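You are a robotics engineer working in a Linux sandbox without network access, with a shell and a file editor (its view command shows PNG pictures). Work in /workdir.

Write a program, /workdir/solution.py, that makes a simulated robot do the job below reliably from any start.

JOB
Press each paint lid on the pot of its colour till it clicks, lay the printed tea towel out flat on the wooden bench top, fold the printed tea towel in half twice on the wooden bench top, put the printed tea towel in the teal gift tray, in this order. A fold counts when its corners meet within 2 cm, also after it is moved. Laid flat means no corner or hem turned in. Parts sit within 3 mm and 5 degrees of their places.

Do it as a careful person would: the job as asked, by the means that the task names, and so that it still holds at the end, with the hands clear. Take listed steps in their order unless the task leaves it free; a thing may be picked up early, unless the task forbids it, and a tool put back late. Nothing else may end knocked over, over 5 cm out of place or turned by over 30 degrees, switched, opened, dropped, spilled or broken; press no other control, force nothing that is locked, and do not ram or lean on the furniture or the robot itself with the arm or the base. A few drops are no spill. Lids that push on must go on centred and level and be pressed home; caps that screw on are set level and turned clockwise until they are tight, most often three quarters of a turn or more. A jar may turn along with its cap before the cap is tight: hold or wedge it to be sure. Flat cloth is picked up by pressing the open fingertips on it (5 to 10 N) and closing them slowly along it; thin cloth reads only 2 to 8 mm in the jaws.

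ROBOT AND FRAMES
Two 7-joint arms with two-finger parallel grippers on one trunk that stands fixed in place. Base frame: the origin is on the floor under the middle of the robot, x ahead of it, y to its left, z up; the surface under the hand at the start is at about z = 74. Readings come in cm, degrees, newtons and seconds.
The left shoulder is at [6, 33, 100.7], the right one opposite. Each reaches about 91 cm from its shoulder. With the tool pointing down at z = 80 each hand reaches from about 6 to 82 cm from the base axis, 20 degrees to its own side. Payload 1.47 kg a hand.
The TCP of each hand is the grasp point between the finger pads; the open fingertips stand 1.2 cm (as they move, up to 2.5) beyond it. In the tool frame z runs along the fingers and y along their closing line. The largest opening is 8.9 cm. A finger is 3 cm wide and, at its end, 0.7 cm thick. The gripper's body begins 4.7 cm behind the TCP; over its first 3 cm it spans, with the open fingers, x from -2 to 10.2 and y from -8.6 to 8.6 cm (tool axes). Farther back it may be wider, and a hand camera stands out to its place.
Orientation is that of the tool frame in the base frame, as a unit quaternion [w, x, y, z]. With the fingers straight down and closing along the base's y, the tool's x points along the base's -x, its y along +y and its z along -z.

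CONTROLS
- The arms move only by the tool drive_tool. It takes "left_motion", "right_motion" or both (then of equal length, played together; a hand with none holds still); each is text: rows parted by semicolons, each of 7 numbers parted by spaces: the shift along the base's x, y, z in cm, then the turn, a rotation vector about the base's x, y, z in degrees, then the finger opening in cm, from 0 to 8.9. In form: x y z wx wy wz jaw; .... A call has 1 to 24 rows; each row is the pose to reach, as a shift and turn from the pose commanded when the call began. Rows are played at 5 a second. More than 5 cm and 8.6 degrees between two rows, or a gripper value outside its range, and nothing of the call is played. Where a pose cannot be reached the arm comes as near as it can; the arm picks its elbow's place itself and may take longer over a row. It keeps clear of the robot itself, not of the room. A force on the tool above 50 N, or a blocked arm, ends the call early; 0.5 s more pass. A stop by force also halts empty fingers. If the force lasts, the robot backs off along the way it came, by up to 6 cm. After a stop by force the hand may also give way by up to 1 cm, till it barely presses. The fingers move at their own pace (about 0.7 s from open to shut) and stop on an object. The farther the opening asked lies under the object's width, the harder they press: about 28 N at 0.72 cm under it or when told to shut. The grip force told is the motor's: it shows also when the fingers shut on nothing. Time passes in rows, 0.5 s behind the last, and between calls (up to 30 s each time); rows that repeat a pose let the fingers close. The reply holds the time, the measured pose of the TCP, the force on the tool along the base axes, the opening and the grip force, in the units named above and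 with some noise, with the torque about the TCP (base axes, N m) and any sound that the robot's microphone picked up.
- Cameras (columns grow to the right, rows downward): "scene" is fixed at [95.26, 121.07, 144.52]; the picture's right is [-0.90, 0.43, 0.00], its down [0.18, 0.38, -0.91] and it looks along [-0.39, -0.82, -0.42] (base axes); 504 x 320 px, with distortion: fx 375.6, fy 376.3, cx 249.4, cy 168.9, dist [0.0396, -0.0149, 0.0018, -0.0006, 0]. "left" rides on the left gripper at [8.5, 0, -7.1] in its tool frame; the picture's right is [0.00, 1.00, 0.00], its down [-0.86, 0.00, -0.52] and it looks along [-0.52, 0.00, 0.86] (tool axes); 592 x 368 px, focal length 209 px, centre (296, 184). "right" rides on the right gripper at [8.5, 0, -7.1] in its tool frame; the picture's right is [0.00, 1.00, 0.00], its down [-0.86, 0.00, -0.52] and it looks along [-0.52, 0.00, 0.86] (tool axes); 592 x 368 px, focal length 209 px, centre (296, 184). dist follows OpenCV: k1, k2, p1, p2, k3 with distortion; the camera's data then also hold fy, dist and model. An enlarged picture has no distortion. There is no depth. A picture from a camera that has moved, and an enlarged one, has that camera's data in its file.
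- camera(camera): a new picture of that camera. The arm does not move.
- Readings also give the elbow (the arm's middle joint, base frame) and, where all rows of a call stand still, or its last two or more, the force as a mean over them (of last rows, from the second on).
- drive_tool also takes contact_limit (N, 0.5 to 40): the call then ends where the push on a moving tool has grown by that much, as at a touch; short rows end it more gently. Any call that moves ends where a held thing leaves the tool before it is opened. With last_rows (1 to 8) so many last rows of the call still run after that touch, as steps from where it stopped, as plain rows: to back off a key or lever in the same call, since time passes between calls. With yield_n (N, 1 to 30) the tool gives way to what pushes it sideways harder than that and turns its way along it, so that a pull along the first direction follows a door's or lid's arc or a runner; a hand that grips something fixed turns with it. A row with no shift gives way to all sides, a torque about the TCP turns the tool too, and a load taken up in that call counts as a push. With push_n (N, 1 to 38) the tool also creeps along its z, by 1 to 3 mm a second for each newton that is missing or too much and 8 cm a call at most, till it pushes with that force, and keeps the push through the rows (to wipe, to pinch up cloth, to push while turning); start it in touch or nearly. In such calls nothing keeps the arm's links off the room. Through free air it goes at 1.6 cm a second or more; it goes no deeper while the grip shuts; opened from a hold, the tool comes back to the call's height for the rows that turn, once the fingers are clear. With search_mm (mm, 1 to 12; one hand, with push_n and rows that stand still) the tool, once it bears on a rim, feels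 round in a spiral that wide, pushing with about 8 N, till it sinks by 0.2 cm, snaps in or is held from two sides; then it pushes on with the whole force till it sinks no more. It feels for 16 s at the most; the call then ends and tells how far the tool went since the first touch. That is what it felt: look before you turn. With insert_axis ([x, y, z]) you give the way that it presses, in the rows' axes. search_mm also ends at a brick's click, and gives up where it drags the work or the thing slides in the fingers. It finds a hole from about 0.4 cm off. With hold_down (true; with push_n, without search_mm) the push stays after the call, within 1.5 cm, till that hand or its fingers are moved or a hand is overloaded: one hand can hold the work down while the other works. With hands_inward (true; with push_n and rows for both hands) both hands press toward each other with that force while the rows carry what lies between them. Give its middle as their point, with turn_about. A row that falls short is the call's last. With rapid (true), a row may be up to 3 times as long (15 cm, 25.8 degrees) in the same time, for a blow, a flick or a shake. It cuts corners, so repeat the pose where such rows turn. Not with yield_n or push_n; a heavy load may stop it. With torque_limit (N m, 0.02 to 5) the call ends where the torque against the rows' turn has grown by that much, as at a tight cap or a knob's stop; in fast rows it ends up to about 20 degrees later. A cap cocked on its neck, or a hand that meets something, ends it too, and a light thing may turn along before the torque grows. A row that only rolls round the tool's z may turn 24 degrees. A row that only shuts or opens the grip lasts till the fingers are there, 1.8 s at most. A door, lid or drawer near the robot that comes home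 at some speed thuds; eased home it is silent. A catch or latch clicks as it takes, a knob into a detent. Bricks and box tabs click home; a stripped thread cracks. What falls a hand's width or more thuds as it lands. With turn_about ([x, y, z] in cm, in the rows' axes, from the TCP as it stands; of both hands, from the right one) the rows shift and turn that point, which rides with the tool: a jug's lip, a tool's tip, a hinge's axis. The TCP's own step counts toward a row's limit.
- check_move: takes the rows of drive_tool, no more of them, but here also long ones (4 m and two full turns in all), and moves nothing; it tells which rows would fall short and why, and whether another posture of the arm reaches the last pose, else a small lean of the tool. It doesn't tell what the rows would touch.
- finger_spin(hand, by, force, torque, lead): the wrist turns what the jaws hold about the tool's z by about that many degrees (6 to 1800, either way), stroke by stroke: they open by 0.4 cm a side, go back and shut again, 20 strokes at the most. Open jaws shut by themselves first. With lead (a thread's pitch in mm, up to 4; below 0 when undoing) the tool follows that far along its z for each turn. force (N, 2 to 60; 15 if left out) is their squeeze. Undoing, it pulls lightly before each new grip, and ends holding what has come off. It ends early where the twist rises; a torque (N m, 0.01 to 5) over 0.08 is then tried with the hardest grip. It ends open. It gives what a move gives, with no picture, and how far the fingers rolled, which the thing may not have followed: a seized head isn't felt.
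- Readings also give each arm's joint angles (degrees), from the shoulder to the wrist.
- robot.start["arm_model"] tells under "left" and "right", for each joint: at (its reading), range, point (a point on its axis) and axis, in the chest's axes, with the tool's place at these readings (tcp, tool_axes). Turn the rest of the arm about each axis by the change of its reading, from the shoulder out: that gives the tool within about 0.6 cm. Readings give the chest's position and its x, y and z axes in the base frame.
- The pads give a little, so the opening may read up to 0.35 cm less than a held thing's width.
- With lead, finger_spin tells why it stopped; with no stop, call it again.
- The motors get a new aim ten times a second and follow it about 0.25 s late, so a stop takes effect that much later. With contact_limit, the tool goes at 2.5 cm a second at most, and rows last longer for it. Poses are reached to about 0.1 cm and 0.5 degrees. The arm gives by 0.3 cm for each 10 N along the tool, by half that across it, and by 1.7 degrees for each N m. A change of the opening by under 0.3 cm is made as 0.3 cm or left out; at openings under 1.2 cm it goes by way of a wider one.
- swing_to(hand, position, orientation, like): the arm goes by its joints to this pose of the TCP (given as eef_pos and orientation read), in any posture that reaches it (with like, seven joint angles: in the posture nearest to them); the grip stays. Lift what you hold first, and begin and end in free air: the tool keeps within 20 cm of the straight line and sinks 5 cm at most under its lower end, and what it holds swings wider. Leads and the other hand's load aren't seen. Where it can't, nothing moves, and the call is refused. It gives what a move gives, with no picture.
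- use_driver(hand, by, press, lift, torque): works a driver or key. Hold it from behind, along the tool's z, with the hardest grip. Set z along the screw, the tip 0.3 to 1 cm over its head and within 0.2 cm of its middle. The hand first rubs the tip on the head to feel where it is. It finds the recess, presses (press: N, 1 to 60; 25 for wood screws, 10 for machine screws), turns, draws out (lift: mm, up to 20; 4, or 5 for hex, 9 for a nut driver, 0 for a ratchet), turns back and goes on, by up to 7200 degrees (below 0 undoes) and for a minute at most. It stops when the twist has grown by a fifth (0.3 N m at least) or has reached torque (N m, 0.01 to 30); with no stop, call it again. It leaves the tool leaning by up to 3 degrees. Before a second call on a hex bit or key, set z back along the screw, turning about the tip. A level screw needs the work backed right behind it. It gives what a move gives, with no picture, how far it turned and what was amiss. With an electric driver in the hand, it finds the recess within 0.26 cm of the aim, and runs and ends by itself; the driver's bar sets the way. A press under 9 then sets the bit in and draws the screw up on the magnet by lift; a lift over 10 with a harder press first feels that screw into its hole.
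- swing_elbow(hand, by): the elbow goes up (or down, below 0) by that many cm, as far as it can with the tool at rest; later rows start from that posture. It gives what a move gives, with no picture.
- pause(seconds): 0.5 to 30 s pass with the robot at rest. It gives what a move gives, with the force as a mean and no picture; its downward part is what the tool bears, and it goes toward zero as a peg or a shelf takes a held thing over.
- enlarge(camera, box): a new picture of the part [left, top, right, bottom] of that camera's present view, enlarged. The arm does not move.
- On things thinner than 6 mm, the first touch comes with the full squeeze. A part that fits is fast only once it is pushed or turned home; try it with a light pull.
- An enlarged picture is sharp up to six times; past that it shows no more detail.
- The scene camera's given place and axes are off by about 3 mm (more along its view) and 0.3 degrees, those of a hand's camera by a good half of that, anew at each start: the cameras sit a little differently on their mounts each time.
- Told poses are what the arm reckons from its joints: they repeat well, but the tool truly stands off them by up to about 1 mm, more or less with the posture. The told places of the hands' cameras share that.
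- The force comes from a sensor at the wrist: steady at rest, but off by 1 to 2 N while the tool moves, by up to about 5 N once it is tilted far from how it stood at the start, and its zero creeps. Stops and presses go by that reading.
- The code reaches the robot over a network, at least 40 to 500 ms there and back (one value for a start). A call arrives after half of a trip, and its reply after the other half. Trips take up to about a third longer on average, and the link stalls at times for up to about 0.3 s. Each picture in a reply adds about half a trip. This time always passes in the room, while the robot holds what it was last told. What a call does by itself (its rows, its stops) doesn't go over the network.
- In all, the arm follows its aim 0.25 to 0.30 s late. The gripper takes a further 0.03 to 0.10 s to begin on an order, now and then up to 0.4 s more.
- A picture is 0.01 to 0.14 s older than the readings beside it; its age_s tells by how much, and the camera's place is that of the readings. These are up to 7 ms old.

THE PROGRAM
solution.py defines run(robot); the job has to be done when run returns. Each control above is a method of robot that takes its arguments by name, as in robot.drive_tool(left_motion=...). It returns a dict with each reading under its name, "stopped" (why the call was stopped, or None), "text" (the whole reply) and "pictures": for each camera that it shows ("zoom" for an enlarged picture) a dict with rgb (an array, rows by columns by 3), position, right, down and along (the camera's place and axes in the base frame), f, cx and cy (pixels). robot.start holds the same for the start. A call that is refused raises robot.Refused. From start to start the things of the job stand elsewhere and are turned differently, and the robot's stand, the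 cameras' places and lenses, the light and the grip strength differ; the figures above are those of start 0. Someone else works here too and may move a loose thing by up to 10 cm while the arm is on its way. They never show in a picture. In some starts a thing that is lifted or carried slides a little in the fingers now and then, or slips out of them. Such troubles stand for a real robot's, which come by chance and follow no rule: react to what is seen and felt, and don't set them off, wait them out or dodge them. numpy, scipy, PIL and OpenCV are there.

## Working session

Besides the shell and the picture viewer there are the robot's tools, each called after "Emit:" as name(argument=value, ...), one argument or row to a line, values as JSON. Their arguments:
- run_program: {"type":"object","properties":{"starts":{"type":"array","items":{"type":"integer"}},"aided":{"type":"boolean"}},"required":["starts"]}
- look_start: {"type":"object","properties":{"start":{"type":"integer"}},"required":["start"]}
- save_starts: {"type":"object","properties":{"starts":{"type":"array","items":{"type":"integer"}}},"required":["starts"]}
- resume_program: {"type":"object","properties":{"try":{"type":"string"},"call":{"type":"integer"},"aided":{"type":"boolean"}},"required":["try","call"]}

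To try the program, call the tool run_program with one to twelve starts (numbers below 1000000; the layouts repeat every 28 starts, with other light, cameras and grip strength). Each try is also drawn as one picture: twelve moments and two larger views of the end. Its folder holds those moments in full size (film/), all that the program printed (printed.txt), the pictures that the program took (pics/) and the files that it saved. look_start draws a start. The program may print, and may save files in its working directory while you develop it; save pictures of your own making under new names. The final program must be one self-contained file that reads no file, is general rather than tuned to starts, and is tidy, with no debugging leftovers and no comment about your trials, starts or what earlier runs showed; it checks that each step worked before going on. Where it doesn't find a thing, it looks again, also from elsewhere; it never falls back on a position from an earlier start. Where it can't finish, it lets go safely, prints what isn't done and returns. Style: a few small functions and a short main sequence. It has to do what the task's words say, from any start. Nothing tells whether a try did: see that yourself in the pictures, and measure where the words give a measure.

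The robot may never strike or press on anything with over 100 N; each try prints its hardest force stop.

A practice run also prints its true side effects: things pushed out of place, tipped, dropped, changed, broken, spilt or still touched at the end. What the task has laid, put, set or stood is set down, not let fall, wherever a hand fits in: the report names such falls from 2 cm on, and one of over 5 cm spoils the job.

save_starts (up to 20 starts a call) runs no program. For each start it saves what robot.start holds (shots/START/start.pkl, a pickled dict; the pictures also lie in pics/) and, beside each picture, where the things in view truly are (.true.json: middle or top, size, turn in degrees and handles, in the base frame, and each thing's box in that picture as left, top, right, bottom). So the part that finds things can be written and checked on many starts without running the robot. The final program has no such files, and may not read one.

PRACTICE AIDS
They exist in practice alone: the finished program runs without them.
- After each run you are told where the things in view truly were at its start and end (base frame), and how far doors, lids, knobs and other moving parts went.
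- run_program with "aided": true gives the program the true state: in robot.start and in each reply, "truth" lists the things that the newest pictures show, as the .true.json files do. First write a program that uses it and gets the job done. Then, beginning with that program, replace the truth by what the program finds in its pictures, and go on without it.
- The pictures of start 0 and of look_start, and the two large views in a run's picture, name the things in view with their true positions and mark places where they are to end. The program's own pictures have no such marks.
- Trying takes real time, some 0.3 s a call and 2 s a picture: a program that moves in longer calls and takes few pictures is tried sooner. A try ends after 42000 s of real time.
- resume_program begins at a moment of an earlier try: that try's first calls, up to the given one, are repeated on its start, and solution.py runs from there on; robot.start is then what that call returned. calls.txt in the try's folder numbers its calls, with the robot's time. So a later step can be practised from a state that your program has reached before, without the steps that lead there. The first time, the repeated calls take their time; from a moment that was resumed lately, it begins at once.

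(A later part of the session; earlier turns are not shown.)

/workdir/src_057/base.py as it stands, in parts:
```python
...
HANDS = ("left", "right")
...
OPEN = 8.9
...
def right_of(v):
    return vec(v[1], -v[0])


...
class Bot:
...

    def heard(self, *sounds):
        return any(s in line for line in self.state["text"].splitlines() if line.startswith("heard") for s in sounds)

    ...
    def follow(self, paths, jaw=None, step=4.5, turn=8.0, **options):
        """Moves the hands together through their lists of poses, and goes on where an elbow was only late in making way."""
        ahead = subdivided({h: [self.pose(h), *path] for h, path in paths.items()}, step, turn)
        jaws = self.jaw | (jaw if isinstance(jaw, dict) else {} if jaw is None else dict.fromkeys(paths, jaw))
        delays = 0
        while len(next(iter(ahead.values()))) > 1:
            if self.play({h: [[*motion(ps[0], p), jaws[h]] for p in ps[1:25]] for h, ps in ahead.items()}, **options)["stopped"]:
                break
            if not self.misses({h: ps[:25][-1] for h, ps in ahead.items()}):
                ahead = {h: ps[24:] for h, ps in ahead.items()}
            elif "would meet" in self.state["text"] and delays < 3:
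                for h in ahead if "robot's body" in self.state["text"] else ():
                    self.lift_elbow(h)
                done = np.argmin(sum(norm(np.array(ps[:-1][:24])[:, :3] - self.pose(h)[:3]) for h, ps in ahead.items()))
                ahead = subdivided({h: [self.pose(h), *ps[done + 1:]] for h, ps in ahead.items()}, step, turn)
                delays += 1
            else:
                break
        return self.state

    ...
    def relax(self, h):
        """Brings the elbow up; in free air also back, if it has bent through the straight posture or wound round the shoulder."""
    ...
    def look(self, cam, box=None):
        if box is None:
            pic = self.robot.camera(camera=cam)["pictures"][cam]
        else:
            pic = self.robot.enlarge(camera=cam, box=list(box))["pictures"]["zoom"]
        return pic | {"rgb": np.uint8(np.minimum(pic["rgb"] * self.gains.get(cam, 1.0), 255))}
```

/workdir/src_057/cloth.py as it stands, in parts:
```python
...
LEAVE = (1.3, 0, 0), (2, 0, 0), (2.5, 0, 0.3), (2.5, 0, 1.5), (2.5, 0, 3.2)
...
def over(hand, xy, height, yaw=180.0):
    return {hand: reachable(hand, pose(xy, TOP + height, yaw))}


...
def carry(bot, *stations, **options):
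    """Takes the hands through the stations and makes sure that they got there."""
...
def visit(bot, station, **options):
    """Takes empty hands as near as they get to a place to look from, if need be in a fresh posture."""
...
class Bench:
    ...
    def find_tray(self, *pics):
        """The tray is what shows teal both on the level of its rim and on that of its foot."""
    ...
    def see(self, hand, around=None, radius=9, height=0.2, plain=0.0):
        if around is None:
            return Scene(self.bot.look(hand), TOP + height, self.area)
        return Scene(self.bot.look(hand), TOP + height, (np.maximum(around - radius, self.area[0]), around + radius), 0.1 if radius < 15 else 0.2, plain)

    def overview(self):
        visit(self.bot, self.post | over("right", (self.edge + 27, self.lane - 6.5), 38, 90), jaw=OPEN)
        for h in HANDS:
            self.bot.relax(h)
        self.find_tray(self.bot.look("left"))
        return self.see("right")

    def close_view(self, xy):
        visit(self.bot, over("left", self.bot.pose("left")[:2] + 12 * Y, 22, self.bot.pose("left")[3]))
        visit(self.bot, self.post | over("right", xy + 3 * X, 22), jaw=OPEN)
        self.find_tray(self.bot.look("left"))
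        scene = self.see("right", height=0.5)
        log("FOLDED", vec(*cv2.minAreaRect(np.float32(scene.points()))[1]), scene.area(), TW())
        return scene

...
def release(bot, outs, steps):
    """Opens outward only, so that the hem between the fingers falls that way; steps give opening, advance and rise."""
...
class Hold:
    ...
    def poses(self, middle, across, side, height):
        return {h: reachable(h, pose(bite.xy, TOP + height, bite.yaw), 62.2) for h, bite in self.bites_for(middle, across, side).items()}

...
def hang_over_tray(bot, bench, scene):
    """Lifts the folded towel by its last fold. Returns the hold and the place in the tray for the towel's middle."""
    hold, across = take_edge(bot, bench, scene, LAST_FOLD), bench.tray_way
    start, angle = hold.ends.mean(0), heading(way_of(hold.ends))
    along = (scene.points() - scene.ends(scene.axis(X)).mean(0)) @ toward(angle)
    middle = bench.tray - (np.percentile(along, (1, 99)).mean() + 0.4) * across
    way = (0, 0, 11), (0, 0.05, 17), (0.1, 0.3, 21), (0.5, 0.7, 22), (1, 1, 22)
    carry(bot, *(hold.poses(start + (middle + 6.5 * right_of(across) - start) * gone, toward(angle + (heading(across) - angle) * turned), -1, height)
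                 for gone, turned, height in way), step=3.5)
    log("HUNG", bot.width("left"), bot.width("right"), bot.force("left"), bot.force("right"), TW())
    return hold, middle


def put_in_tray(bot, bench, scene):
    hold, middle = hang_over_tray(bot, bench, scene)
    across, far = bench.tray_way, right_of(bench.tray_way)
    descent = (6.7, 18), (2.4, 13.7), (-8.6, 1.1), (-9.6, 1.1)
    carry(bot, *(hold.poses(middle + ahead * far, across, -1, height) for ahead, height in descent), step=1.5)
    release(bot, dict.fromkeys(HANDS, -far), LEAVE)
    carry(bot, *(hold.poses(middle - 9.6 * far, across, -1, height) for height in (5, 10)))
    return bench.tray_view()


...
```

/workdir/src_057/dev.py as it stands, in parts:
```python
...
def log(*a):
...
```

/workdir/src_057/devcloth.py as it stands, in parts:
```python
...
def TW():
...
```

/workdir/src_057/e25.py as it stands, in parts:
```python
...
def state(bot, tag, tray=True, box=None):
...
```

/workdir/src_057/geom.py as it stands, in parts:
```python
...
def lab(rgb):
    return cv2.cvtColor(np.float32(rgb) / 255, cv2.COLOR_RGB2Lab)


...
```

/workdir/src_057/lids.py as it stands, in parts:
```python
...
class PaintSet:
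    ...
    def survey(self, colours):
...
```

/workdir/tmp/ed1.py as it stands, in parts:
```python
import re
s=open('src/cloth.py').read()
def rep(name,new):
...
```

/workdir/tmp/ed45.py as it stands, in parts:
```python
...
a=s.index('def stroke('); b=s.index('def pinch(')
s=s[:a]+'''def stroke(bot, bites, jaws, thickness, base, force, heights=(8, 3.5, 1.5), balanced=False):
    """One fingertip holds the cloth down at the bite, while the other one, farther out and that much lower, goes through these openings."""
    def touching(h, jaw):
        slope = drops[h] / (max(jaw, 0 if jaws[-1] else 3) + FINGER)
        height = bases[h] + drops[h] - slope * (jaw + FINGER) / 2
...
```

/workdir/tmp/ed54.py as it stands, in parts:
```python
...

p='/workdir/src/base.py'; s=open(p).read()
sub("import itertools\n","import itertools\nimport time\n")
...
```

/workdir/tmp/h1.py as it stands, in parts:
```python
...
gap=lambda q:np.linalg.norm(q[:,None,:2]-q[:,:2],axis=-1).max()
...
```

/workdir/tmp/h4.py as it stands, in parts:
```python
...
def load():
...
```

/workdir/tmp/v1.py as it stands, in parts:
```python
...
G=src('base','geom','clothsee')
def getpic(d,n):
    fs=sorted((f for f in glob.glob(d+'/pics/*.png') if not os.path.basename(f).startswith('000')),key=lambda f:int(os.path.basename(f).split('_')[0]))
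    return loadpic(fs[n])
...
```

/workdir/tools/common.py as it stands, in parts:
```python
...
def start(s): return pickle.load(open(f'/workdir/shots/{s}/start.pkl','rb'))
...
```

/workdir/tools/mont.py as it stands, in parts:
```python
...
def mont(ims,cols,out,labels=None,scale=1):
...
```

```bash
cd /workdir; python - <<'E'
import re,glob,numpy as np,pickle
st=pickle.load(open('shots/669/start.pkl','rb'))
print([j['range'] for j in st['arm_model']['right']['joints']] if 'joints' in st['arm_model']['right'] else st['arm_model']['right'].keys())
def offs(l):
    o=[]
    for h,p,j in re.findall(r'([lr]) n=\d+ (\[[^]]*\]).*?j7=(-?\d+)',l):
        p=eval(p); s=1 if h=='l' else -1
        turn=np.degrees(np.arctan2(p[1]-33*s,p[0]-6)); o.append('%s(az %d off %d)'%(h,turn,s*(p[3]-180-turn)-float(j)))
    return ' '.join(o)
for d in sorted(glob.glob('runs/05[68]_start*')):
    L=open(d+'/log.txt').read().split('\n')
    for i,l in enumerate(L):
        if l.startswith('HUNG') or 'hang_over' in l:
            nxt=[x for x in L[i+1:i+4] if x.startswith('#') and 'PIC' not in x][:1]
            held=[k for k in range(i-1,i-8,-1) if L[k].startswith('HELD')]
            print(d[-12:],offs(L[held[0]-1]) if held else '','|',offs(L[i-1]),'|',offs(nxt[0]) if nxt else '')
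E
```

```text
dict_keys(['at', 'range', 'point', 'axis', 'slides', 'tcp', 'tool_axes'])
056_start645 l(az -31 off -10) r(az 39 off -14) | l(az 5 off 0) r(az 43 off -17) | l(az 7 off 0) r(az 53 off -24)
056_start648 l(az -35 off -8) r(az 42 off -13) | l(az 0 off 0) r(az 43 off -18) | l(az 1 off 0) r(az 56 off -29)
056_start650 l(az -32 off -18) r(az 41 off -5) | l(az 14 off -7) r(az 47 off -12) | l(az 19 off 0) r(az 57 off -11)
056_start651 l(az -43 off -16) r(az 24 off -23) | l(az -12 off -5) r(az 34 off -21) | l(az -19 off 6) r(az 44 off -32)
056_start653 l(az -39 off -14) r(az 42 off 13) | l(az -5 off 2) r(az 43 off -13) | l(az -8 off 9) r(az 57 off -19)
056_start655 l(az -39 off -13) r(az 35 off -7) | l(az -8 off -1) r(az 37 off -18) | l(az -12 off 4) r(az 48 off -32)
056_start657 l(az -33 off -14) r(az 46 off -6) | l(az 18 off 0) r(az 55 off -15) | l(az 29 off 1) r(az 66 off -15)
056_start659 l(az -36 off -13) r(az 46 off -1) | l(az 19 off -1) r(az 52 off -16) | l(az 28 off 1) r(az 63 off -15)
056_start659 l(az -34 off -14) r(az 46 off -1) | l(az 19 off 0) r(az 52 off -12) | l(az 28 off 0) r(az 63 off -9)
056_start662 l(az -38 off 18) r(az 26 off -25) | l(az -12 off 25) r(az 32 off -20) | l(az -15 off 38) r(az 43 off -35)
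056_start663 l(az -36 off -7) r(az 31 off 0) | l(az -6 off 0) r(az 37 off -4) | l(az -9 off 1) r(az 48 off -7)
056_start663 l(az -35 off -17) r(az 33 off -3) | l(az -6 off -7) r(az 37 off -11) | l(az -8 off 3) r(az 48 off -18)
056_start669 l(az -34 off -15) r(az 39 off -10) | l(az 14 off -3) r(az 48 off -20) | l(az 20 off 0) r(az 58 off -18)
056_start669 l(az -32 off -13) r(az 39 off -7) | l(az 15 off -1) r(az 48 off -16) | l(az 21 off 0) r(az 58 off -16)
058_start672 l(az -33 off -15) r(az 41 off 0) | l(az 8 off 1) r(az 50 off -2) | l(az 9 off 4) r(az 53 off -3)
058_start674 l(az -41 off -20) r(az 36 off -19) | l(az -10 off 9) r(az 44 off -21) | l(az -11 off 12) r(az 47 off -22)
058_start675 l(az -36 off -17) r(az 43 off -33) | l(az -5 off 5) r(az 50 off -30) | l(az -5 off 5)
058_start679 l(az -45 off -18) r(az 25 off -118) | l(az -19 off 0) r(az 35 off -165) | l(az -19 off 0)
058_start681 l(az -38 off -15) r(az 39 off -23) | l(az -5 off 6) r(az 48 off -27) | l(az -6 off 8) r(az 50 off -30)
058_start681 l(az -40 off -14) r(az 40 off 1) | l(az -5 off 4) r(az 47 off -2) | l(az -6 off 6) r(az 50 off -2)
058_start682 l(az -33 off -13) r(az 40 off -15) | l(az 20 off 0) r(az 58 off -17) | l(az 22 off 2) r(az 60 off -18)
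058_start682 l(az -34 off -12) r(az 46 off -4) | l(az 22 off 0) r(az 58 off -15) | l(az 24 off 0) r(az 60 off -15)
058_start686 l(az -33 off -9) r(az 41 off -11) | l(az -31 off -10) r(az 43 off -16) | l(az -31 off -5)
058_start690 l(az -40 off -15) r(az 28 off -8) | l(az -12 off -6) r(az 35 off -20) | l(az -12 off -3) r(az 37 off -22)
058_start692 l(az -33 off -13) r(az 42 off -6) | l(az 9 off 4) r(az 55 off -11) | l(az 9 off 3) r(az 54 off -12)
058_start695 l(az -33 off -14) r(az 42 off -6) | l(az 15 off 0) r(az 49 off -17) | l(az 15 off 0) r(az 49 off -17)
058_start697 l(az -33 off -13) r(az 38 off -3) | l(az 16 off 0) r(az 51 off -13) | l(az 17 off 0) r(az 53 off -14)
```

```bash
cd /workdir; python - <<'E'
import re
p='src/base.py'; s=open(p).read()
old='''            elif "would meet" in self.state["text"] and delays < 3:
                for h in ahead if "robot's body" in self.state["text"] else ():
'''
new='''            elif self.told("would meet", "at its end") and delays < 3:
                for h in ahead if self.told("robot's body", "at its end") else ():
'''
assert old in s; s=s.replace(old,new)
old='''    def heard(self, *sounds):'''
new='''    def told(self, *words):
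        return any(word in self.state["text"] for word in words)

    def heard(self, *sounds):'''
s=s.replace(old,new)
open(p,'w').write(s)
p='src/cloth.py'; s=open(p).read()
old='''        visit(self.bot, self.post | over("right", (self.edge + 27, self.lane - 6.5), 38, 90), jaw=OPEN)
        for h in HANDS:
            self.bot.relax(h)
        self.find_tray(self.bot.look("left"))
        return self.see("right")
'''
new='''        return self.survey(over("right", (self.edge + 27, self.lane - 6.5), 38, 90))
'''
assert old in s; s=s.replace(old,new)
old='''        visit(self.bot, self.post | over("right", xy + 3 * X, 22), jaw=OPEN)
        self.find_tray(self.bot.look("left"))
        scene = self.see("right", height=0.5)
'''
new='''        scene = self.survey(over("right", xy + 3 * X, 22), 0.5)
'''
assert old in s; s=s.replace(old,new)
old='''    def overview(self):
'''
new='''    def survey(self, station, height=0.2):
        """The right hand's view of the towel from there, while the left one makes sure of the tray."""
        visit(self.bot, self.post | station, jaw=OPEN)
        for h in HANDS:
            self.bot.relax(h)
        self.find_tray(self.bot.look("left"))
        return self.see("right", height=height)

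    def overview(self):
'''
s=s.replace(old,new)
s=s.replace("(middle + 6.5 * right_of(across) - start)","(middle + 10 * right_of(across) - start)")
old='''    descent = (6.7, 18), (2.4, 13.7), (-8.6, 1.1), (-9.6, 1.1)
    carry(bot, *(hold.poses(middle + ahead * far, across, -1, height) for ahead, height in descent), step=1.5)
    release(bot, dict.fromkeys(HANDS, -far), LEAVE)
    carry(bot, *(hold.poses(middle - 9.6 * far, across, -1, height) for height in (5, 10)))
'''
new='''    for legs, step in ((((6.9, 21), (6.9, 18)), 2), (((6.9, 16.6), (2.4, 13.7), (-8.1, 1.1)), 1.5)):
        carry(bot, *(hold.poses(middle + ahead * far, across, -1, height) for ahead, height in legs), step=step)
    log("LANDED", far, TW())
    release(bot, dict.fromkeys(HANDS, -far), LEAVE)
    carry(bot, *(hold.poses(middle - 8.1 * far, across, -1, height) for height in (5, 10)))
'''
assert old in s; s=s.replace(old,new)
open(p,'w').write(s)
E
python tmp/h1.py 2>&1 | head -70 | cut -c1-220; cat tmp/h1.py | head -50
```

```text
== 672 ['0.4', '0.36'] bench sel [-0.2  0.2  0.4 -0.4] hem [ 0.8 -0.9 -0.3  0.5] hang [ 15.9  14.9  13.3  12.7] dx [-0.6 -0.5  0.1  0.8]
   C  [ 3.9  4.4  4.2  5.2] 3.4| [ 1.8  2.4  2.0  3.0] 3.3| [-0.4  0.3 -0.2  0.8] 3.3| hem [-0.3 -1.7  0.4  1.6]
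   D  [ 7.7  8.0  7.8  8.0] 3.7| [ 5.6  6.0  5.7  5.9] 3.5| [ 3.7  4.1  3.8  4.0] 3.6| hem [-0.5 -1.9  0.6  1.7]
   B  [ 6.8  7.2  6.8  6.6] 3.5| [ 4.8  5.2  4.7  4.4] 3.5| [ 2.7  3.2  2.6  2.3] 3.4| hem [-0.5 -1.7  0.5  1.6]
   A  [ 6.1  7.1  6.9  6.8] 3.4| [ 4.1  5.1  4.8  4.8] 3.1| [ 2.1  3.1  2.7  2.8] 3.2| hem [-0.4 -1.6  0.5  1.6]
   E  [ 5.2  5.7  5.0  5.3] 3.2| [ 3.8  4.2  3.5  3.9] 3.2| [ 1.8  2.2  1.5  1.9] 3.2| hem [-0.5 -1.6  0.5  1.6]
   C2 [ 4.1  4.7  5.8  6.0] 3.0| [ 2.4  3.1  4.3  4.4] 2.9| hem [-0.7 -0.8  0.2  1.4]
   T  [ 0.7  1.3  2.5  2.7] [ 0.5  0.5  0.5  1.2] 3.0 last -7.0 [ 1.3  1.9  3.1  3.3]
== 674 ['0.4', '0.47'] bench sel [-0.4  0.1  0.5 -0.0] hem [ 1.1  0.2  0.4 -1.9] hang [ 16.2  15.9  16.1  14.1] dx [-0.6 -0.5  0.1  1.1]
   E  [ 5.7  6.0  6.8  7.1] 2.6| [ 3.6  3.9  4.6  4.9] 2.5| [ 1.7  2.0  2.6  3.0] 2.5| hem [ 0.7  0.4  0.4 -1.5]
   B  [ 7.4  7.7  7.6  6.2] 2.0| [ 6.7  6.9  6.6  5.2] 2.0| [ 5.0  5.1  4.8  3.4] 2.1| hem [ 0.5  0.0  0.2 -0.8]
   C  [ 4.7  5.1  5.7  5.6] 1.9| [ 3.7  4.1  4.7  4.3] 1.8| [ 1.9  2.3  2.8  2.4] 1.7| hem [ 0.7  0.3  0.1 -1.0]
   A  [ 8.7  8.9  9.2  8.2] 1.9| [ 6.9  6.9  7.4  6.4] 1.8| [ 4.9  5.0  5.4  4.5] 1.8| hem [ 0.7  0.3 -0.1 -1.0]
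   D  [  8.9   9.1  10.1   8.7] 2.0| [ 7.0  7.2  8.2  6.8] 2.1| [ 5.1  5.2  6.2  4.8] 2.1| hem [ 0.9  0.5 -0.3 -1.2]
   E2 [ 6.0  6.2  6.9  5.9] 2.2| [ 4.1  4.2  4.9  4.0] 2.2| hem [ 0.9  0.6 -0.1 -1.3]
== 681 ['0.32', '0.32'] bench sel [-0.5  0.7  0.9 -1.1] hem [ 0.3 -0.4  0.3 -0.1] hang [ 17.2  17.0  16.5  13.7] dx [-0.9 -0.1  0.9  0.0]
   E  [  7.4   7.4  10.3   9.1] 2.9| [ 7.0  7.3  8.7  7.5] 1.7| [ 7.0  7.3  8.0  5.8] 2.4| hem [-0.2 -0.8  0.1  1.1]
   A  [ 7.4  8.5  9.9  7.8] 2.5| [ 5.4  6.4  7.8  5.8] 2.5| [ 3.1  4.1  5.5  3.5] 2.5| hem [-0.3 -0.6  0.2  0.8]
   B  [ 6.8  7.7  8.7  6.4] 2.4| [ 5.0  6.0  7.0  4.7] 2.4| [ 2.8  3.8  4.8  2.4] 2.5| hem [-0.7 -0.5  0.3  1.0]
   C  [ 4.5  5.6  6.2  5.7] 1.8| [ 2.5  3.6  4.0  3.3] 1.7| [ 0.1  1.0  1.4  0.6] 1.7| hem [-0.7 -0.4  0.2  0.9]
   D  [ 8.1  8.9  9.3  6.9] 2.5| [ 6.1  6.9  7.3  4.9] 2.5| [ 4.0  4.8  5.2  2.8] 2.5| hem [-0.5 -0.6  0.3  0.9]
   E2 [ 6.0  6.5  6.8  6.1] 1.5| hem [-0.5 -0.5  0.0  0.9]
   T  [ 5.9  6.5  6.8  6.1] [ 0.6  0.8  1.2  1.0] 1.5 last -4.0 [ 6.0  6.5  6.8  6.1]
== 681 ['0.36', '0.4'] bench sel [-0.6  0.3  0.5 -0.1] hem [ 0.8  0.6 -0.4 -1.1] hang [ 16.1  16.1  15.8  13.8] dx [-0.6  0.3  0.3 -0.1]
   E  [ 5.3  6.7  7.7  6.3] 2.7| [ 3.8  5.2  6.0  4.5] 2.5| [ 1.7  3.1  3.9  2.4] 2.4| hem [ 0.5  0.8 -0.5 -0.7]
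   D  [ 8.0  8.7  9.8  8.9] 1.9| [ 5.9  6.5  7.8  6.8] 2.0| [ 3.7  4.3  5.6  4.6] 1.9| hem [ 0.1  0.8 -0.3 -0.5]
   A  [ 7.8  8.1  8.4  7.0] 1.5| [ 5.9  6.2  6.3  4.4] 2.0| [ 3.8  4.0  4.2  2.3] 1.9| hem [-0.2  0.6 -0.2 -0.2]
   C  [ 4.2  5.7  7.7  6.8] 3.5| [ 4.2  5.1  6.9  5.9] 2.7| [ 3.2  3.7  5.6  4.4] 2.4| hem [ 0.2  0.0 -0.2 -0.1]
   B  [ 6.7  7.0  7.3  6.0] 1.7| [ 4.7  4.9  5.3  4.0] 1.6| [ 2.8  3.0  3.4  2.1] 1.7| hem [ 0.1  1.0 -0.7 -0.4]
   E2 [ 6.3  7.1  8.3  7.3] 2.3| [ 4.4  5.1  6.5  5.4] 2.4| hem [ 0.0  1.3 -0.7 -0.7]
   T  [ 3.0  3.8  5.2  4.1] [ 0.6  2.0  1.3  1.5] 2.4 last -7.0 [ 3.4  4.1  5.5  4.4]
== 682 ['0.4', '0.96'] bench sel [ 0.0  0.4  0.1 -0.6] hem [ 1.2  1.4 -2.8  0.3] hang [ 15.7  15.0  15.0  13.1] dx [-0.9  0.7 -1.0  1.3]
   E  [ 5.7  7.6  7.8  8.9] 4.9| [ 4.4  5.5  6.0  6.9] 5.1| [ 2.4  3.1  4.2  4.7] 4.6| hem [ 0.9  1.7 -2.8  0.3]
   D  [ 8.2  7.8  8.6  8.1] 5.2| [ 6.5  6.1  6.9  6.3] 5.2| [ 4.4  4.0  4.8  4.2] 5.3| hem [ 0.7  2.4 -2.8 -0.2]
   C  [ 3.7  7.8  7.4  8.8] 5.4| [ 3.7  5.9  5.9  6.8] 5.6| [ 2.2  3.9  4.5  5.0] 6.0| hem [ 0.6  2.8 -3.2 -0.2]
   B  [ 3.8  7.7  7.6  9.0] 5.2| [ 2.1  5.7  6.8  7.0] 5.6| [ 0.3  3.6  4.6  4.9] 5.3| hem [-0.3  2.5 -2.7  0.4]
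   A  [ 5.8  8.4  9.0  8.4] 4.9| [ 4.4  6.8  7.5  6.7] 5.0| [ 2.9  4.6  5.6  4.6] 5.1| hem [-0.5  2.8 -2.2 -0.1]
== 690 ['0.36', '1.19'] bench sel [ 0.1  1.4 -0.1 -1.4] hem [ 0.5 -0.3 -0.5  0.2] hang [ 14.8  17.5  14.6  13.4] dx [ 0.5 -1.0 -0.8  1.3]
   E  [ 3.4  5.1  7.4  6.9] 4.7| [ 2.3  4.4  7.4  7.4] 6.3| [ 0.2  2.3  5.5  5.3] 6.6| hem [ 2.4 -1.1 -1.4  0.0]
   D  [ 6.4  8.3  8.0  7.3] 3.2| [ 5.5  9.1  7.5  7.1] 4.8| [ 3.3  7.0  5.4  5.1] 4.8| hem [ 1.8 -1.2 -1.0  0.4]
   C  [ 2.7  3.5  6.0  6.1] 4.1| [ 1.7  2.5  5.1  5.2] 4.3| [-0.4  0.4  3.0  3.1] 4.3| hem [ 1.5 -0.8 -1.0  0.3]
   B  [ 4.9  5.8  7.3  6.6] 3.7| [ 3.2  6.0  5.7  5.1] 3.8| [ 1.4  4.8  4.0  3.6] 4.0| hem [ 1.6 -0.4 -1.3  0.1]
   A  [ 6.1  8.8  8.4  8.0] 3.3| [ 4.6  7.4  7.3  7.0] 3.7| [ 2.7  5.5  5.4  5.1] 3.8| hem [ 1.3 -0.1 -1.3  0.1]
   E2 [ 3.9  5.1  7.3  7.1] 4.2| hem [ 1.5 -0.7 -1.0  0.2]
   T  [ 3.4  4.6  7.1  7.1] [ 1.2  0.5  0.5  1.6] 4.5 last -5.0 [ 3.3  4.7  7.0  6.9]
== 692 ['0.45', '0.45'] bench sel [-0.5  0.7  0.3 -0.7] hem [ 0.4 -0.5  0.4 -0.3] hang [ 16.4  16.7  16.3  14.2] dx [-1.3 -0.2  0.4  1.2]
   A  [ 8.4  9.3  9.6  7.9] 1.7| [ 6.9  7.6  8.0  6.3] 1.7| [ 4.9  5.7  6.1  4.4] 1.7| hem [ 0.2 -0.7  0.1  0.3]
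   B  [ 6.8  8.0  8.1  6.3] 1.9| [ 5.4  6.4  6.7  5.0] 1.8| [ 3.7  4.8  5.0  3.3] 1.8| hem [ 0.2 -0.4 -0.2  0.5]
   D  [  8.7   9.7  10.0   8.8] 1.4| [ 7.0  8.0  8.4  7.2] 1.5| [ 4.9  5.9  6.3  5.1] 1.5| hem [ 0.3 -0.1 -0.3  0.1]
   E  [ 6.0  8.5  9.0  8.5] 3.2| [ 4.0  7.2  8.4  7.2] 4.5| [ 2.1  5.3  6.5  5.3] 4.5| hem [ 0.8 -0.5 -0.5  0.2]
   C  [ 4.8  5.8  6.7  9.8] 5.1| [ 3.8  5.6  6.6  7.9] 4.2| [ 2.1  5.5  6.4  5.7] 4.3| hem [ 0.4 -0.4 -0.5  0.4]
   A2 [ 6.8  8.7  9.7  8.2] 3.0| [ 4.7  6.6  7.6  6.1] 3.0| hem [ 0.3 -0.2 -0.4  0.3]
   T  [ 2.1  4.5  5.7  4.2] [ 0.5  0.5  0.6  2.1] 3.6 last -7.0 [ 3.9  5.8  6.8  5.3]
== 695 ['0.48', '0.36'] bench sel [-0.7 -0.4  0.3  0.9] hem [ 0.1  0.6 -1.0  0.3] hang [ 14.9  14.9  14.8  14.9] dx [-1.5  0.2  0.2  1.1]
   D  [  6.4   7.2   8.0  10.2] 3.8| [ 4.8  5.4  6.2  8.1] 3.3| [ 2.7  3.3  4.1  6.1] 3.5| hem [-0.7  0.3  0.2  0.2]
   B  [ 3.5  4.4  4.7  5.8] 2.4| [ 1.4  2.1  2.9  3.5] 2.3| [-0.6  0.1  0.9  1.5] 2.3| hem [-0.6  0.4  0.0  0.2]
   E  [ 4.4  4.7  4.9  6.8] 2.6| [ 2.4  2.5  2.8  4.8] 2.6| [ 0.4  0.5  0.8  2.8] 2.6| hem [-0.8  0.3  0.1  0.3]
   C  [ 3.1  3.4  3.6  5.2] 2.2| [ 1.3  1.5  1.9  3.3] 2.1| [-0.8 -0.6 -0.2  1.3] 2.2| hem [-0.5  0.4  0.1  0.1]
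   A  [ 5.7  6.4  6.7  7.5] 1.9| [ 4.8  5.3  5.7  6.2] 1.6| [ 2.7  3.2  3.6  4.1] 1.6| hem [-0.5  0.3  0.1  0.1]
   D2 [ 6.4  6.7  7.4  7.9] 1.6| [ 4.7  4.9  5.4  6.0] 1.4| hem [-0.5  0.4 -0.0  0.1]
   T  [ 3.2  3.3  3.8  4.5] [ 0.5  0.7  0.5  1.5] 1.4 last -7.0 [ 3.7  3.9  4.3  5.0]
== 697 ['0.37', '0.43'] bench sel [-0.8  0.2  0.8 -0.2] hem [ 0.6  0.1  0.4 -1.2] hang [ 15.6  15.7  15.6  13.4] dx [-0.8  0.0  0.2  0.5]
   E  [ 5.7  7.4  7.6  8.7] 3.5| [ 4.3  6.8  7.8  7.6] 3.8| [ 2.3  4.8  6.7  5.5] 4.6| hem [-1.0  0.3  0.2  0.5]
   A  [ 5.8  9.2  9.6  8.5] 3.8| [ 3.8  7.4  8.7  6.7] 4.9| [ 1.8  5.4  6.7  4.7] 4.9| hem [-0.0 -0.1 -0.3  0.5]
   D  [  7.8   9.4  10.0   8.4] 2.2| [ 6.0  7.5  8.2  6.6] 2.2| [ 3.9  5.4  6.1  4.5] 2.2| hem [-0.3 -0.2 -0.0  0.5]
   C  [ 4.4  5.0  5.8  8.0] 4.5| [ 3.9  5.0  5.9  6.0] 3.7| [ 2.5  5.2  6.0  4.5] 4.1| hem [-1.4 -0.5  0.6  1.4]
   B  [ 5.8  5.7  7.2  9.4] 3.9| [ 4.1  4.4  7.2  7.2] 3.3| [ 2.1  4.4  7.1  5.3] 5.0| hem [ 0.3 -0.8 -0.3  0.8]
   E2 [ 5.8  5.5  7.2  8.7] 3.4| [ 4.1  5.3  7.9  7.0] 3.8| hem [-0.1 -0.3 -0.3  0.6]
   T  [ 3.9  5.4  8.1  6.7] [ 1.2  0.5  0.5  2.3] 4.2 last -6.0 [ 4.1  5.3  7.9  7.0]
import re,glob,sys,numpy as np,ast,pickle
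sys.path.insert(0,'tmp'); from g10 import C
np.set_printoptions(precision=1,suppress=True,linewidth=220,sign=' ',floatmode='fixed')
def load(r='058'):
    S=[]
    for d in sorted(glob.glob(f'/workdir/runs/{r}_start*')):
        L=open(d+'/log.txt').read().split('\n'); order=None; cur=None
        for i,l in enumerate(L):
            if l.startswith('VIEW_flat'):
                c=C(l); near=np.argsort(c[:,0]); T=near[:2]; B=near[2:]
                T=T[np.argsort(c[T,1])]; B=B[np.argsort(c[B,1])]; order=[B[0],T[0],T[1],B[1]]
            if l.startswith('JUDGE '): J=C(l)[order]
            if l.startswith('ENDS 4'): B4=C(l)[order]
            if l.startswith('HUNG'): cur=dict(name=d[-3:],d=d,J=J,H=C(l)[order],w=l.split()[1:3],land=[],order=order); S.append(cur)
            if l.startswith('AXES'): v=[np.array(ast.literal_eval(s)) for s in re.findall(r'\[[^]]*\]',l)]; cur['mid'],cur['far']=v
            if l.startswith('LAND'):
                p=np.array(ast.literal_eval(re.search(r'\[[^]]*\]',l)[0])); c=C(l)[order]; far=cur['far']; ac=np.array([-far[1],far[0]])
                q=np.c_[(c[:,:2]-cur['mid'])@far,(c[:,:2]-cur['mid'])@ac,c[:,2]]
                cur['land'].append((l.split()[1],float(l.split()[2]),q,p,int(re.search(r'PIC (\d+)',L[i-1])[1])))
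            if l.startswith('INTRAY') and cur and 'T' not in cur:
                c=C(l)[order]; far=cur['far']; ac=np.array([-far[1],far[0]]); cur['T']=np.c_[(c[:,:2]-cur['mid'])@far,(c[:,:2]-cur['mid'])@ac,c[:,2]]; cur['Tpic']=int(re.search(r'PIC (\d+)',L[i-1])[1])
    return S
gap=lambda q:np.linalg.norm(q[:,None,:2]-q[:,:2],axis=-1).max()
if __name__=='__main__':
  for s in load():
    if abs(s['H']-s['H'].mean(0)).max()>6: continue
    J=s['J']; print('==',s['name'],s['w'],'bench sel',-(J[:,1]-J[:,1].mean()),'hem',J[:,0]-J[:,0].mean(),'hang',22-s['H'][:,2],'dx',s['H'][:,0]-s['H'][:,0].mean())
    row={}
    for k,g,q,p,n in s['land']:
        if 'h' in k: continue
        row.setdefault(k,[]).append((g,q))
    for k in row:
        print('  ',k.ljust(2),' '.join('%s %.1f|'%(q[:,0],gap(q)) for g,q in row[k][::2]),'hem',row[k][-1][1][:,1]-row[k][-1][1][:,1].mean())
    if 'T' in s: print('   T ',s['T'][:,0],s['T'][:,2],'%.1f'%gap(s['T']),'last',s['land'][-1][1],s['land'][-1][2][:,0])
```

```bash
cd /workdir; for f in runs/058_start*/log.txt; do grep -A40 INTRAY $f | grep -E "^(INTRAY|NEAT|PROBES|GAUGE|FINAL|SETBACK)" | sed -E 's/TW.* (xy [0-9.]+ xyz [0-9.]+).*top/\1 top/' | sed "s/^/${f:14:3} /" | cut -c1-170; done; echo; grep -h "^NEAT 4" runs/05[68]_start*/log.txt | awk '{printf "%s/%d ", $3,$4}'; echo; grep -h ^GAUGE runs/056*/log.txt | sed -E 's/TW.* (xy [0-9.]+ xyz [0-9.]+).*top/\1 top/'
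```

```text
672 INTRAY [40.26, 30.74] [37.37, 30.56] [17.28, 26.91] 414.65 xy 3.0 xyz 3.1 top 3.7
672 NEAT 4 4 414.65
672 PROBES [0.99, 0.16] [0.41, 0.36] xy 2.9 xyz 3.0 top 3.7
672 PROBES [-0.16, 0.99] [0.38, 0.39, 0.37, 0.32] xy 3.0 xyz 3.1 top 3.7
672 GAUGE [2.2, 1.56] 0.07 [0.04, 0.32] 2.71 xy 3.0 xyz 3.1 top 3.7
672 FINAL 2.71 xy 3.0 xyz 3.1 top 3.7
681 INTRAY [35.2, 19.6] [35.17, 19.42] [25.81, 18.23] 414.37 xy 1.5 xyz 1.5 top 4.3
681 NEAT 4 5 414.37
681 PROBES [1.0, -0.02] [0.37, 0.38, 0.4, 0.34, 0.32] xy 1.4 xyz 1.4 top 4.3
681 PROBES [0.02, 1.0] [0.39, 0.38, 0.37, 0.34] xy 1.4 xyz 1.5 top 4.3
681 GAUGE [1.2, 1.4] 0.04 [-0.05, 0.18] 1.84 xy 1.4 xyz 1.5 top 4.1
681 FINAL 3 xy 1.4 xyz 1.5 top 4.1
681 INTRAY [35.3, 19.6] [31.62, 19.2] [27.43, 17.44] 428.92 xy 2.4 xyz 2.5 top 4.3
681 NEAT 4 4 428.92
681 PROBES [1.0, -0.07] [0.36, 0.31, 0.31, 0.21] xy 2.5 xyz 2.5 top 4.3
681 PROBES [0.07, 1.0] [0.39, 0.28] xy 2.5 xyz 2.6 top 4.3
681 GAUGE [1.8, 3.46] 0.09 [0.04, 0.18] 3.9 xy 2.5 xyz 2.6 top 4.4
681 FINAL 3.9 xy 2.5 xyz 2.6 top 4.4
682 INTRAY [34.6, 39.1] [34.7, 37.86] [16.72, 25.08] 371.12 xy 20.3 xyz 20.3 top 5.2
682 NEAT 4 4 371.12
682 PROBES [1.0, 0.08] [0.24, 0.22, 0.2, 0.18] xy 20.4 xyz 20.4 top 5.2
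682 PROBES [-0.08, 1.0] [0.2, 0.24, 0.23, 0.22, 0.23, 0.2] xy 20.4 xyz 20.4 top 5.2
682 GAUGE [1.6, 0.53] -0.15 [-0.24, 0.21] 1.69 xy 20.5 xyz 20.5 top 5.0
682 FINAL 3 xy 20.5 xyz 20.5 top 5.0
690 INTRAY [46.42, 12.89] [45.38, 12.8] [26.44, 16.55] 401.76 xy 4.5 xyz 4.6 top 4.8
690 NEAT 4 4 401.76
690 PROBES [0.99, -0.15] [0.38, 0.35, 0.32] xy 4.5 xyz 4.5 top 4.8
690 PROBES [0.15, 0.99] [0.34, 0.37, 0.35, 0.3] xy 4.5 xyz 4.6 top 4.8
690 GAUGE [1.93, 1.56] 0.09 [-0.05, -0.05] 2.48 xy 4.6 xyz 4.7 top 4.8
690 FINAL 2.48 xy 4.6 xyz 4.7 top 4.8
692 INTRAY [34.15, 30.23] [30.81, 29.42] [26.11, 17.36] 418.73 xy 3.6 xyz 3.6 top 3.9
692 NEAT 4 4 418.73
692 PROBES [1.0, -0.05] [0.41, 0.31] xy 3.6 xyz 3.6 top 3.9
692 PROBES [0.05, 1.0] [0.34, 0.37, 0.37, 0.35, 0.34, 0.21] xy 3.6 xyz 3.6 top 3.9
692 GAUGE [3.35, 0.94] 0.06 [0.36, -0.63] 3.53 xy 3.6 xyz 3.6 top 4.0
692 FINAL 3.53 xy 3.6 xyz 3.6 top 4.0
695 INTRAY [46.44, 36.66] [44.94, 36.18] [19.04, 27.27] 416.95 xy 1.4 xyz 1.7 top 4.0
695 NEAT 4 4 416.95
695 PROBES [1.0, 0.04] [0.41, 0.41, 0.39, 0.35] xy 1.5 xyz 1.6 top 4.0
695 PROBES [-0.04, 1.0] [0.38, 0.43, 0.42, 0.42, 0.38, 0.35] xy 1.4 xyz 1.5 top 4.0
695 GAUGE [1.5, 1.0] 0.11 [0.46, -0.01] 1.94 xy 1.5 xyz 1.6 top 4.1
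695 FINAL 1.94 xy 1.5 xyz 1.6 top 4.1
697 INTRAY [44.78, 37.48] [44.13, 37.16] [26.82, 17.62] 418.56 xy 4.2 xyz 4.3 top 4.9
697 NEAT 4 4 418.56
697 PROBES [1.0, -0.03] [0.35, 0.3, 0.3] xy 5.3 xyz 5.3 top 4.8
697 PROBES [0.03, 1.0] [0.27, 0.31, 0.28, 0.26] xy 5.3 xyz 5.3 top 4.8
697 GAUGE [2.1, 1.4] 0.08 [1.18, -0.18] 3.29 xy 5.3 xyz 5.3 top 4.9
697 FINAL 3.29 xy 5.3 xyz 5.3 top 4.9

4/473 4/466 4/467 4/463 4/494 4/443 4/448 4/445 4/471 4/458 4/470 4/460 4/468 4/462 3/451 4/455 4/526 4/468 4/466 4/461 4/465 4/450 4/452 4/468 4/455 4/456 4/459 4/472 4/460 4/462 4/462 4/468 4/454 4/476 4/470 4/476 4/449 4/414 4/462 4/474 4/465 4/451 4/464 5/414 4/467 4/428 4/459 4/371 4/469 4/461 4/468 4/401 4/467 4/418 4/466 4/416 3/464 4/418 
GAUGE [1.3, 1.24] 0.15 [0.06, -0.25] 1.8 xy 1.0 xyz 1.6 top 2.8
GAUGE [2.0, 1.6] 0.11 [-0.11, -0.18] 2.56 xy 2.2 xyz 2.4 top 3.0
GAUGE [1.33, 1.8] 0.15 [0.4, 0.17] 2.3 xy 2.1 xyz 2.2 top 2.2
GAUGE [1.33, 1.7] 0.11 [-0.08, -0.26] 2.16 xy 2.4 xyz 2.4 top 3.1
GAUGE [1.31, 2.58] 0.12 [0.03, 0.26] 2.9 xy 3.0 xyz 3.2 top 3.0
GAUGE [2.2, 2.0] 0.11 [0.09, 0.01] 2.97 xy 3.1 xyz 3.1 top 3.0
GAUGE [1.3, 1.48] 0.12 [0.13, -0.05] 1.97 xy 2.5 xyz 2.8 top 2.6
GAUGE [1.0, 1.5] 0.14 [0.29, 0.11] 1.8 xy 1.5 xyz 1.7 top 2.6
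GAUGE [1.91, 1.8] 0.07 [-0.16, -0.13] 2.63 xy 3.3 xyz 3.5 top 2.9
GAUGE [1.4, 1.8] 0.19 [0.05, 0.03] 2.28 xy 2.2 xyz 2.2 top 2.4
GAUGE [1.53, 1.91] 0.15 [-0.06, 0.2] 2.45 xy 2.9 xyz 3.0 top 2.9
GAUGE [1.6, 1.56] 0.12 [0.28, -0.32] 2.24 xy 1.6 xyz 1.6 top 2.6
GAUGE [1.3, 1.33] 0.12 [0.2, -0.21] 1.86 xy 2.1 xyz 2.6 top 2.3
GAUGE [0.92, 0.8] 0.13 [0.16, 0.14] 1.22 xy 0.7 xyz 0.8 top 3.0
GAUGE [2.58, 0.93] 0.1 [-0.21, -0.19] 2.75 xy 2.3 xyz 2.3 top 3.0
GAUGE [1.7, 1.33] 0.16 [0.15, 0.15] 2.16 xy 3.1 xyz 3.1 top 2.4
GAUGE [1.35, 1.72] 0.17 [0.14, -0.07] 2.19 xy 2.7 xyz 2.7 top 2.5
GAUGE [1.48, 1.4] 0.17 [0.2, -0.12] 2.04 xy 2.4 xyz 2.5 top 2.3
GAUGE [0.93, 1.2] 0.12 [0.14, -0.09] 1.52 xy 1.4 xyz 1.4 top 3.0
GAUGE [2.09, 1.67] 0.13 [-0.02, 0.45] 2.77 xy 2.5 xyz 2.5 top 3.3
GAUGE [1.6, 1.56] 0.11 [0.1, -0.02] 2.23 xy 2.0 xyz 2.1 top 2.6
```

```bash
cd /workdir; cat > tmp/h5.py <<'E'
import sys; sys.path.insert(0,'tmp'); sys.path.insert(0,'tools')
from h1 import *
from v1 import getpic,mont,cv2,G
ims=[];lab=[]
for s in load():
    if 'T' in s:
        pic=getpic(s['d'],s['Tpic']); P=G['Plan'](pic,75,s['mid']-17,s['mid']+17,0.08)
        ims.append(np.uint8(P.rgb)[::-1,::-1,::-1].copy()); lab.append(s['name']+' %.1f'%gap(s['T']))
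mont(ims,4,'/workdir/tmp/a.png',lab,1)
E
python tmp/h5.py
```

```text
(no output)
```

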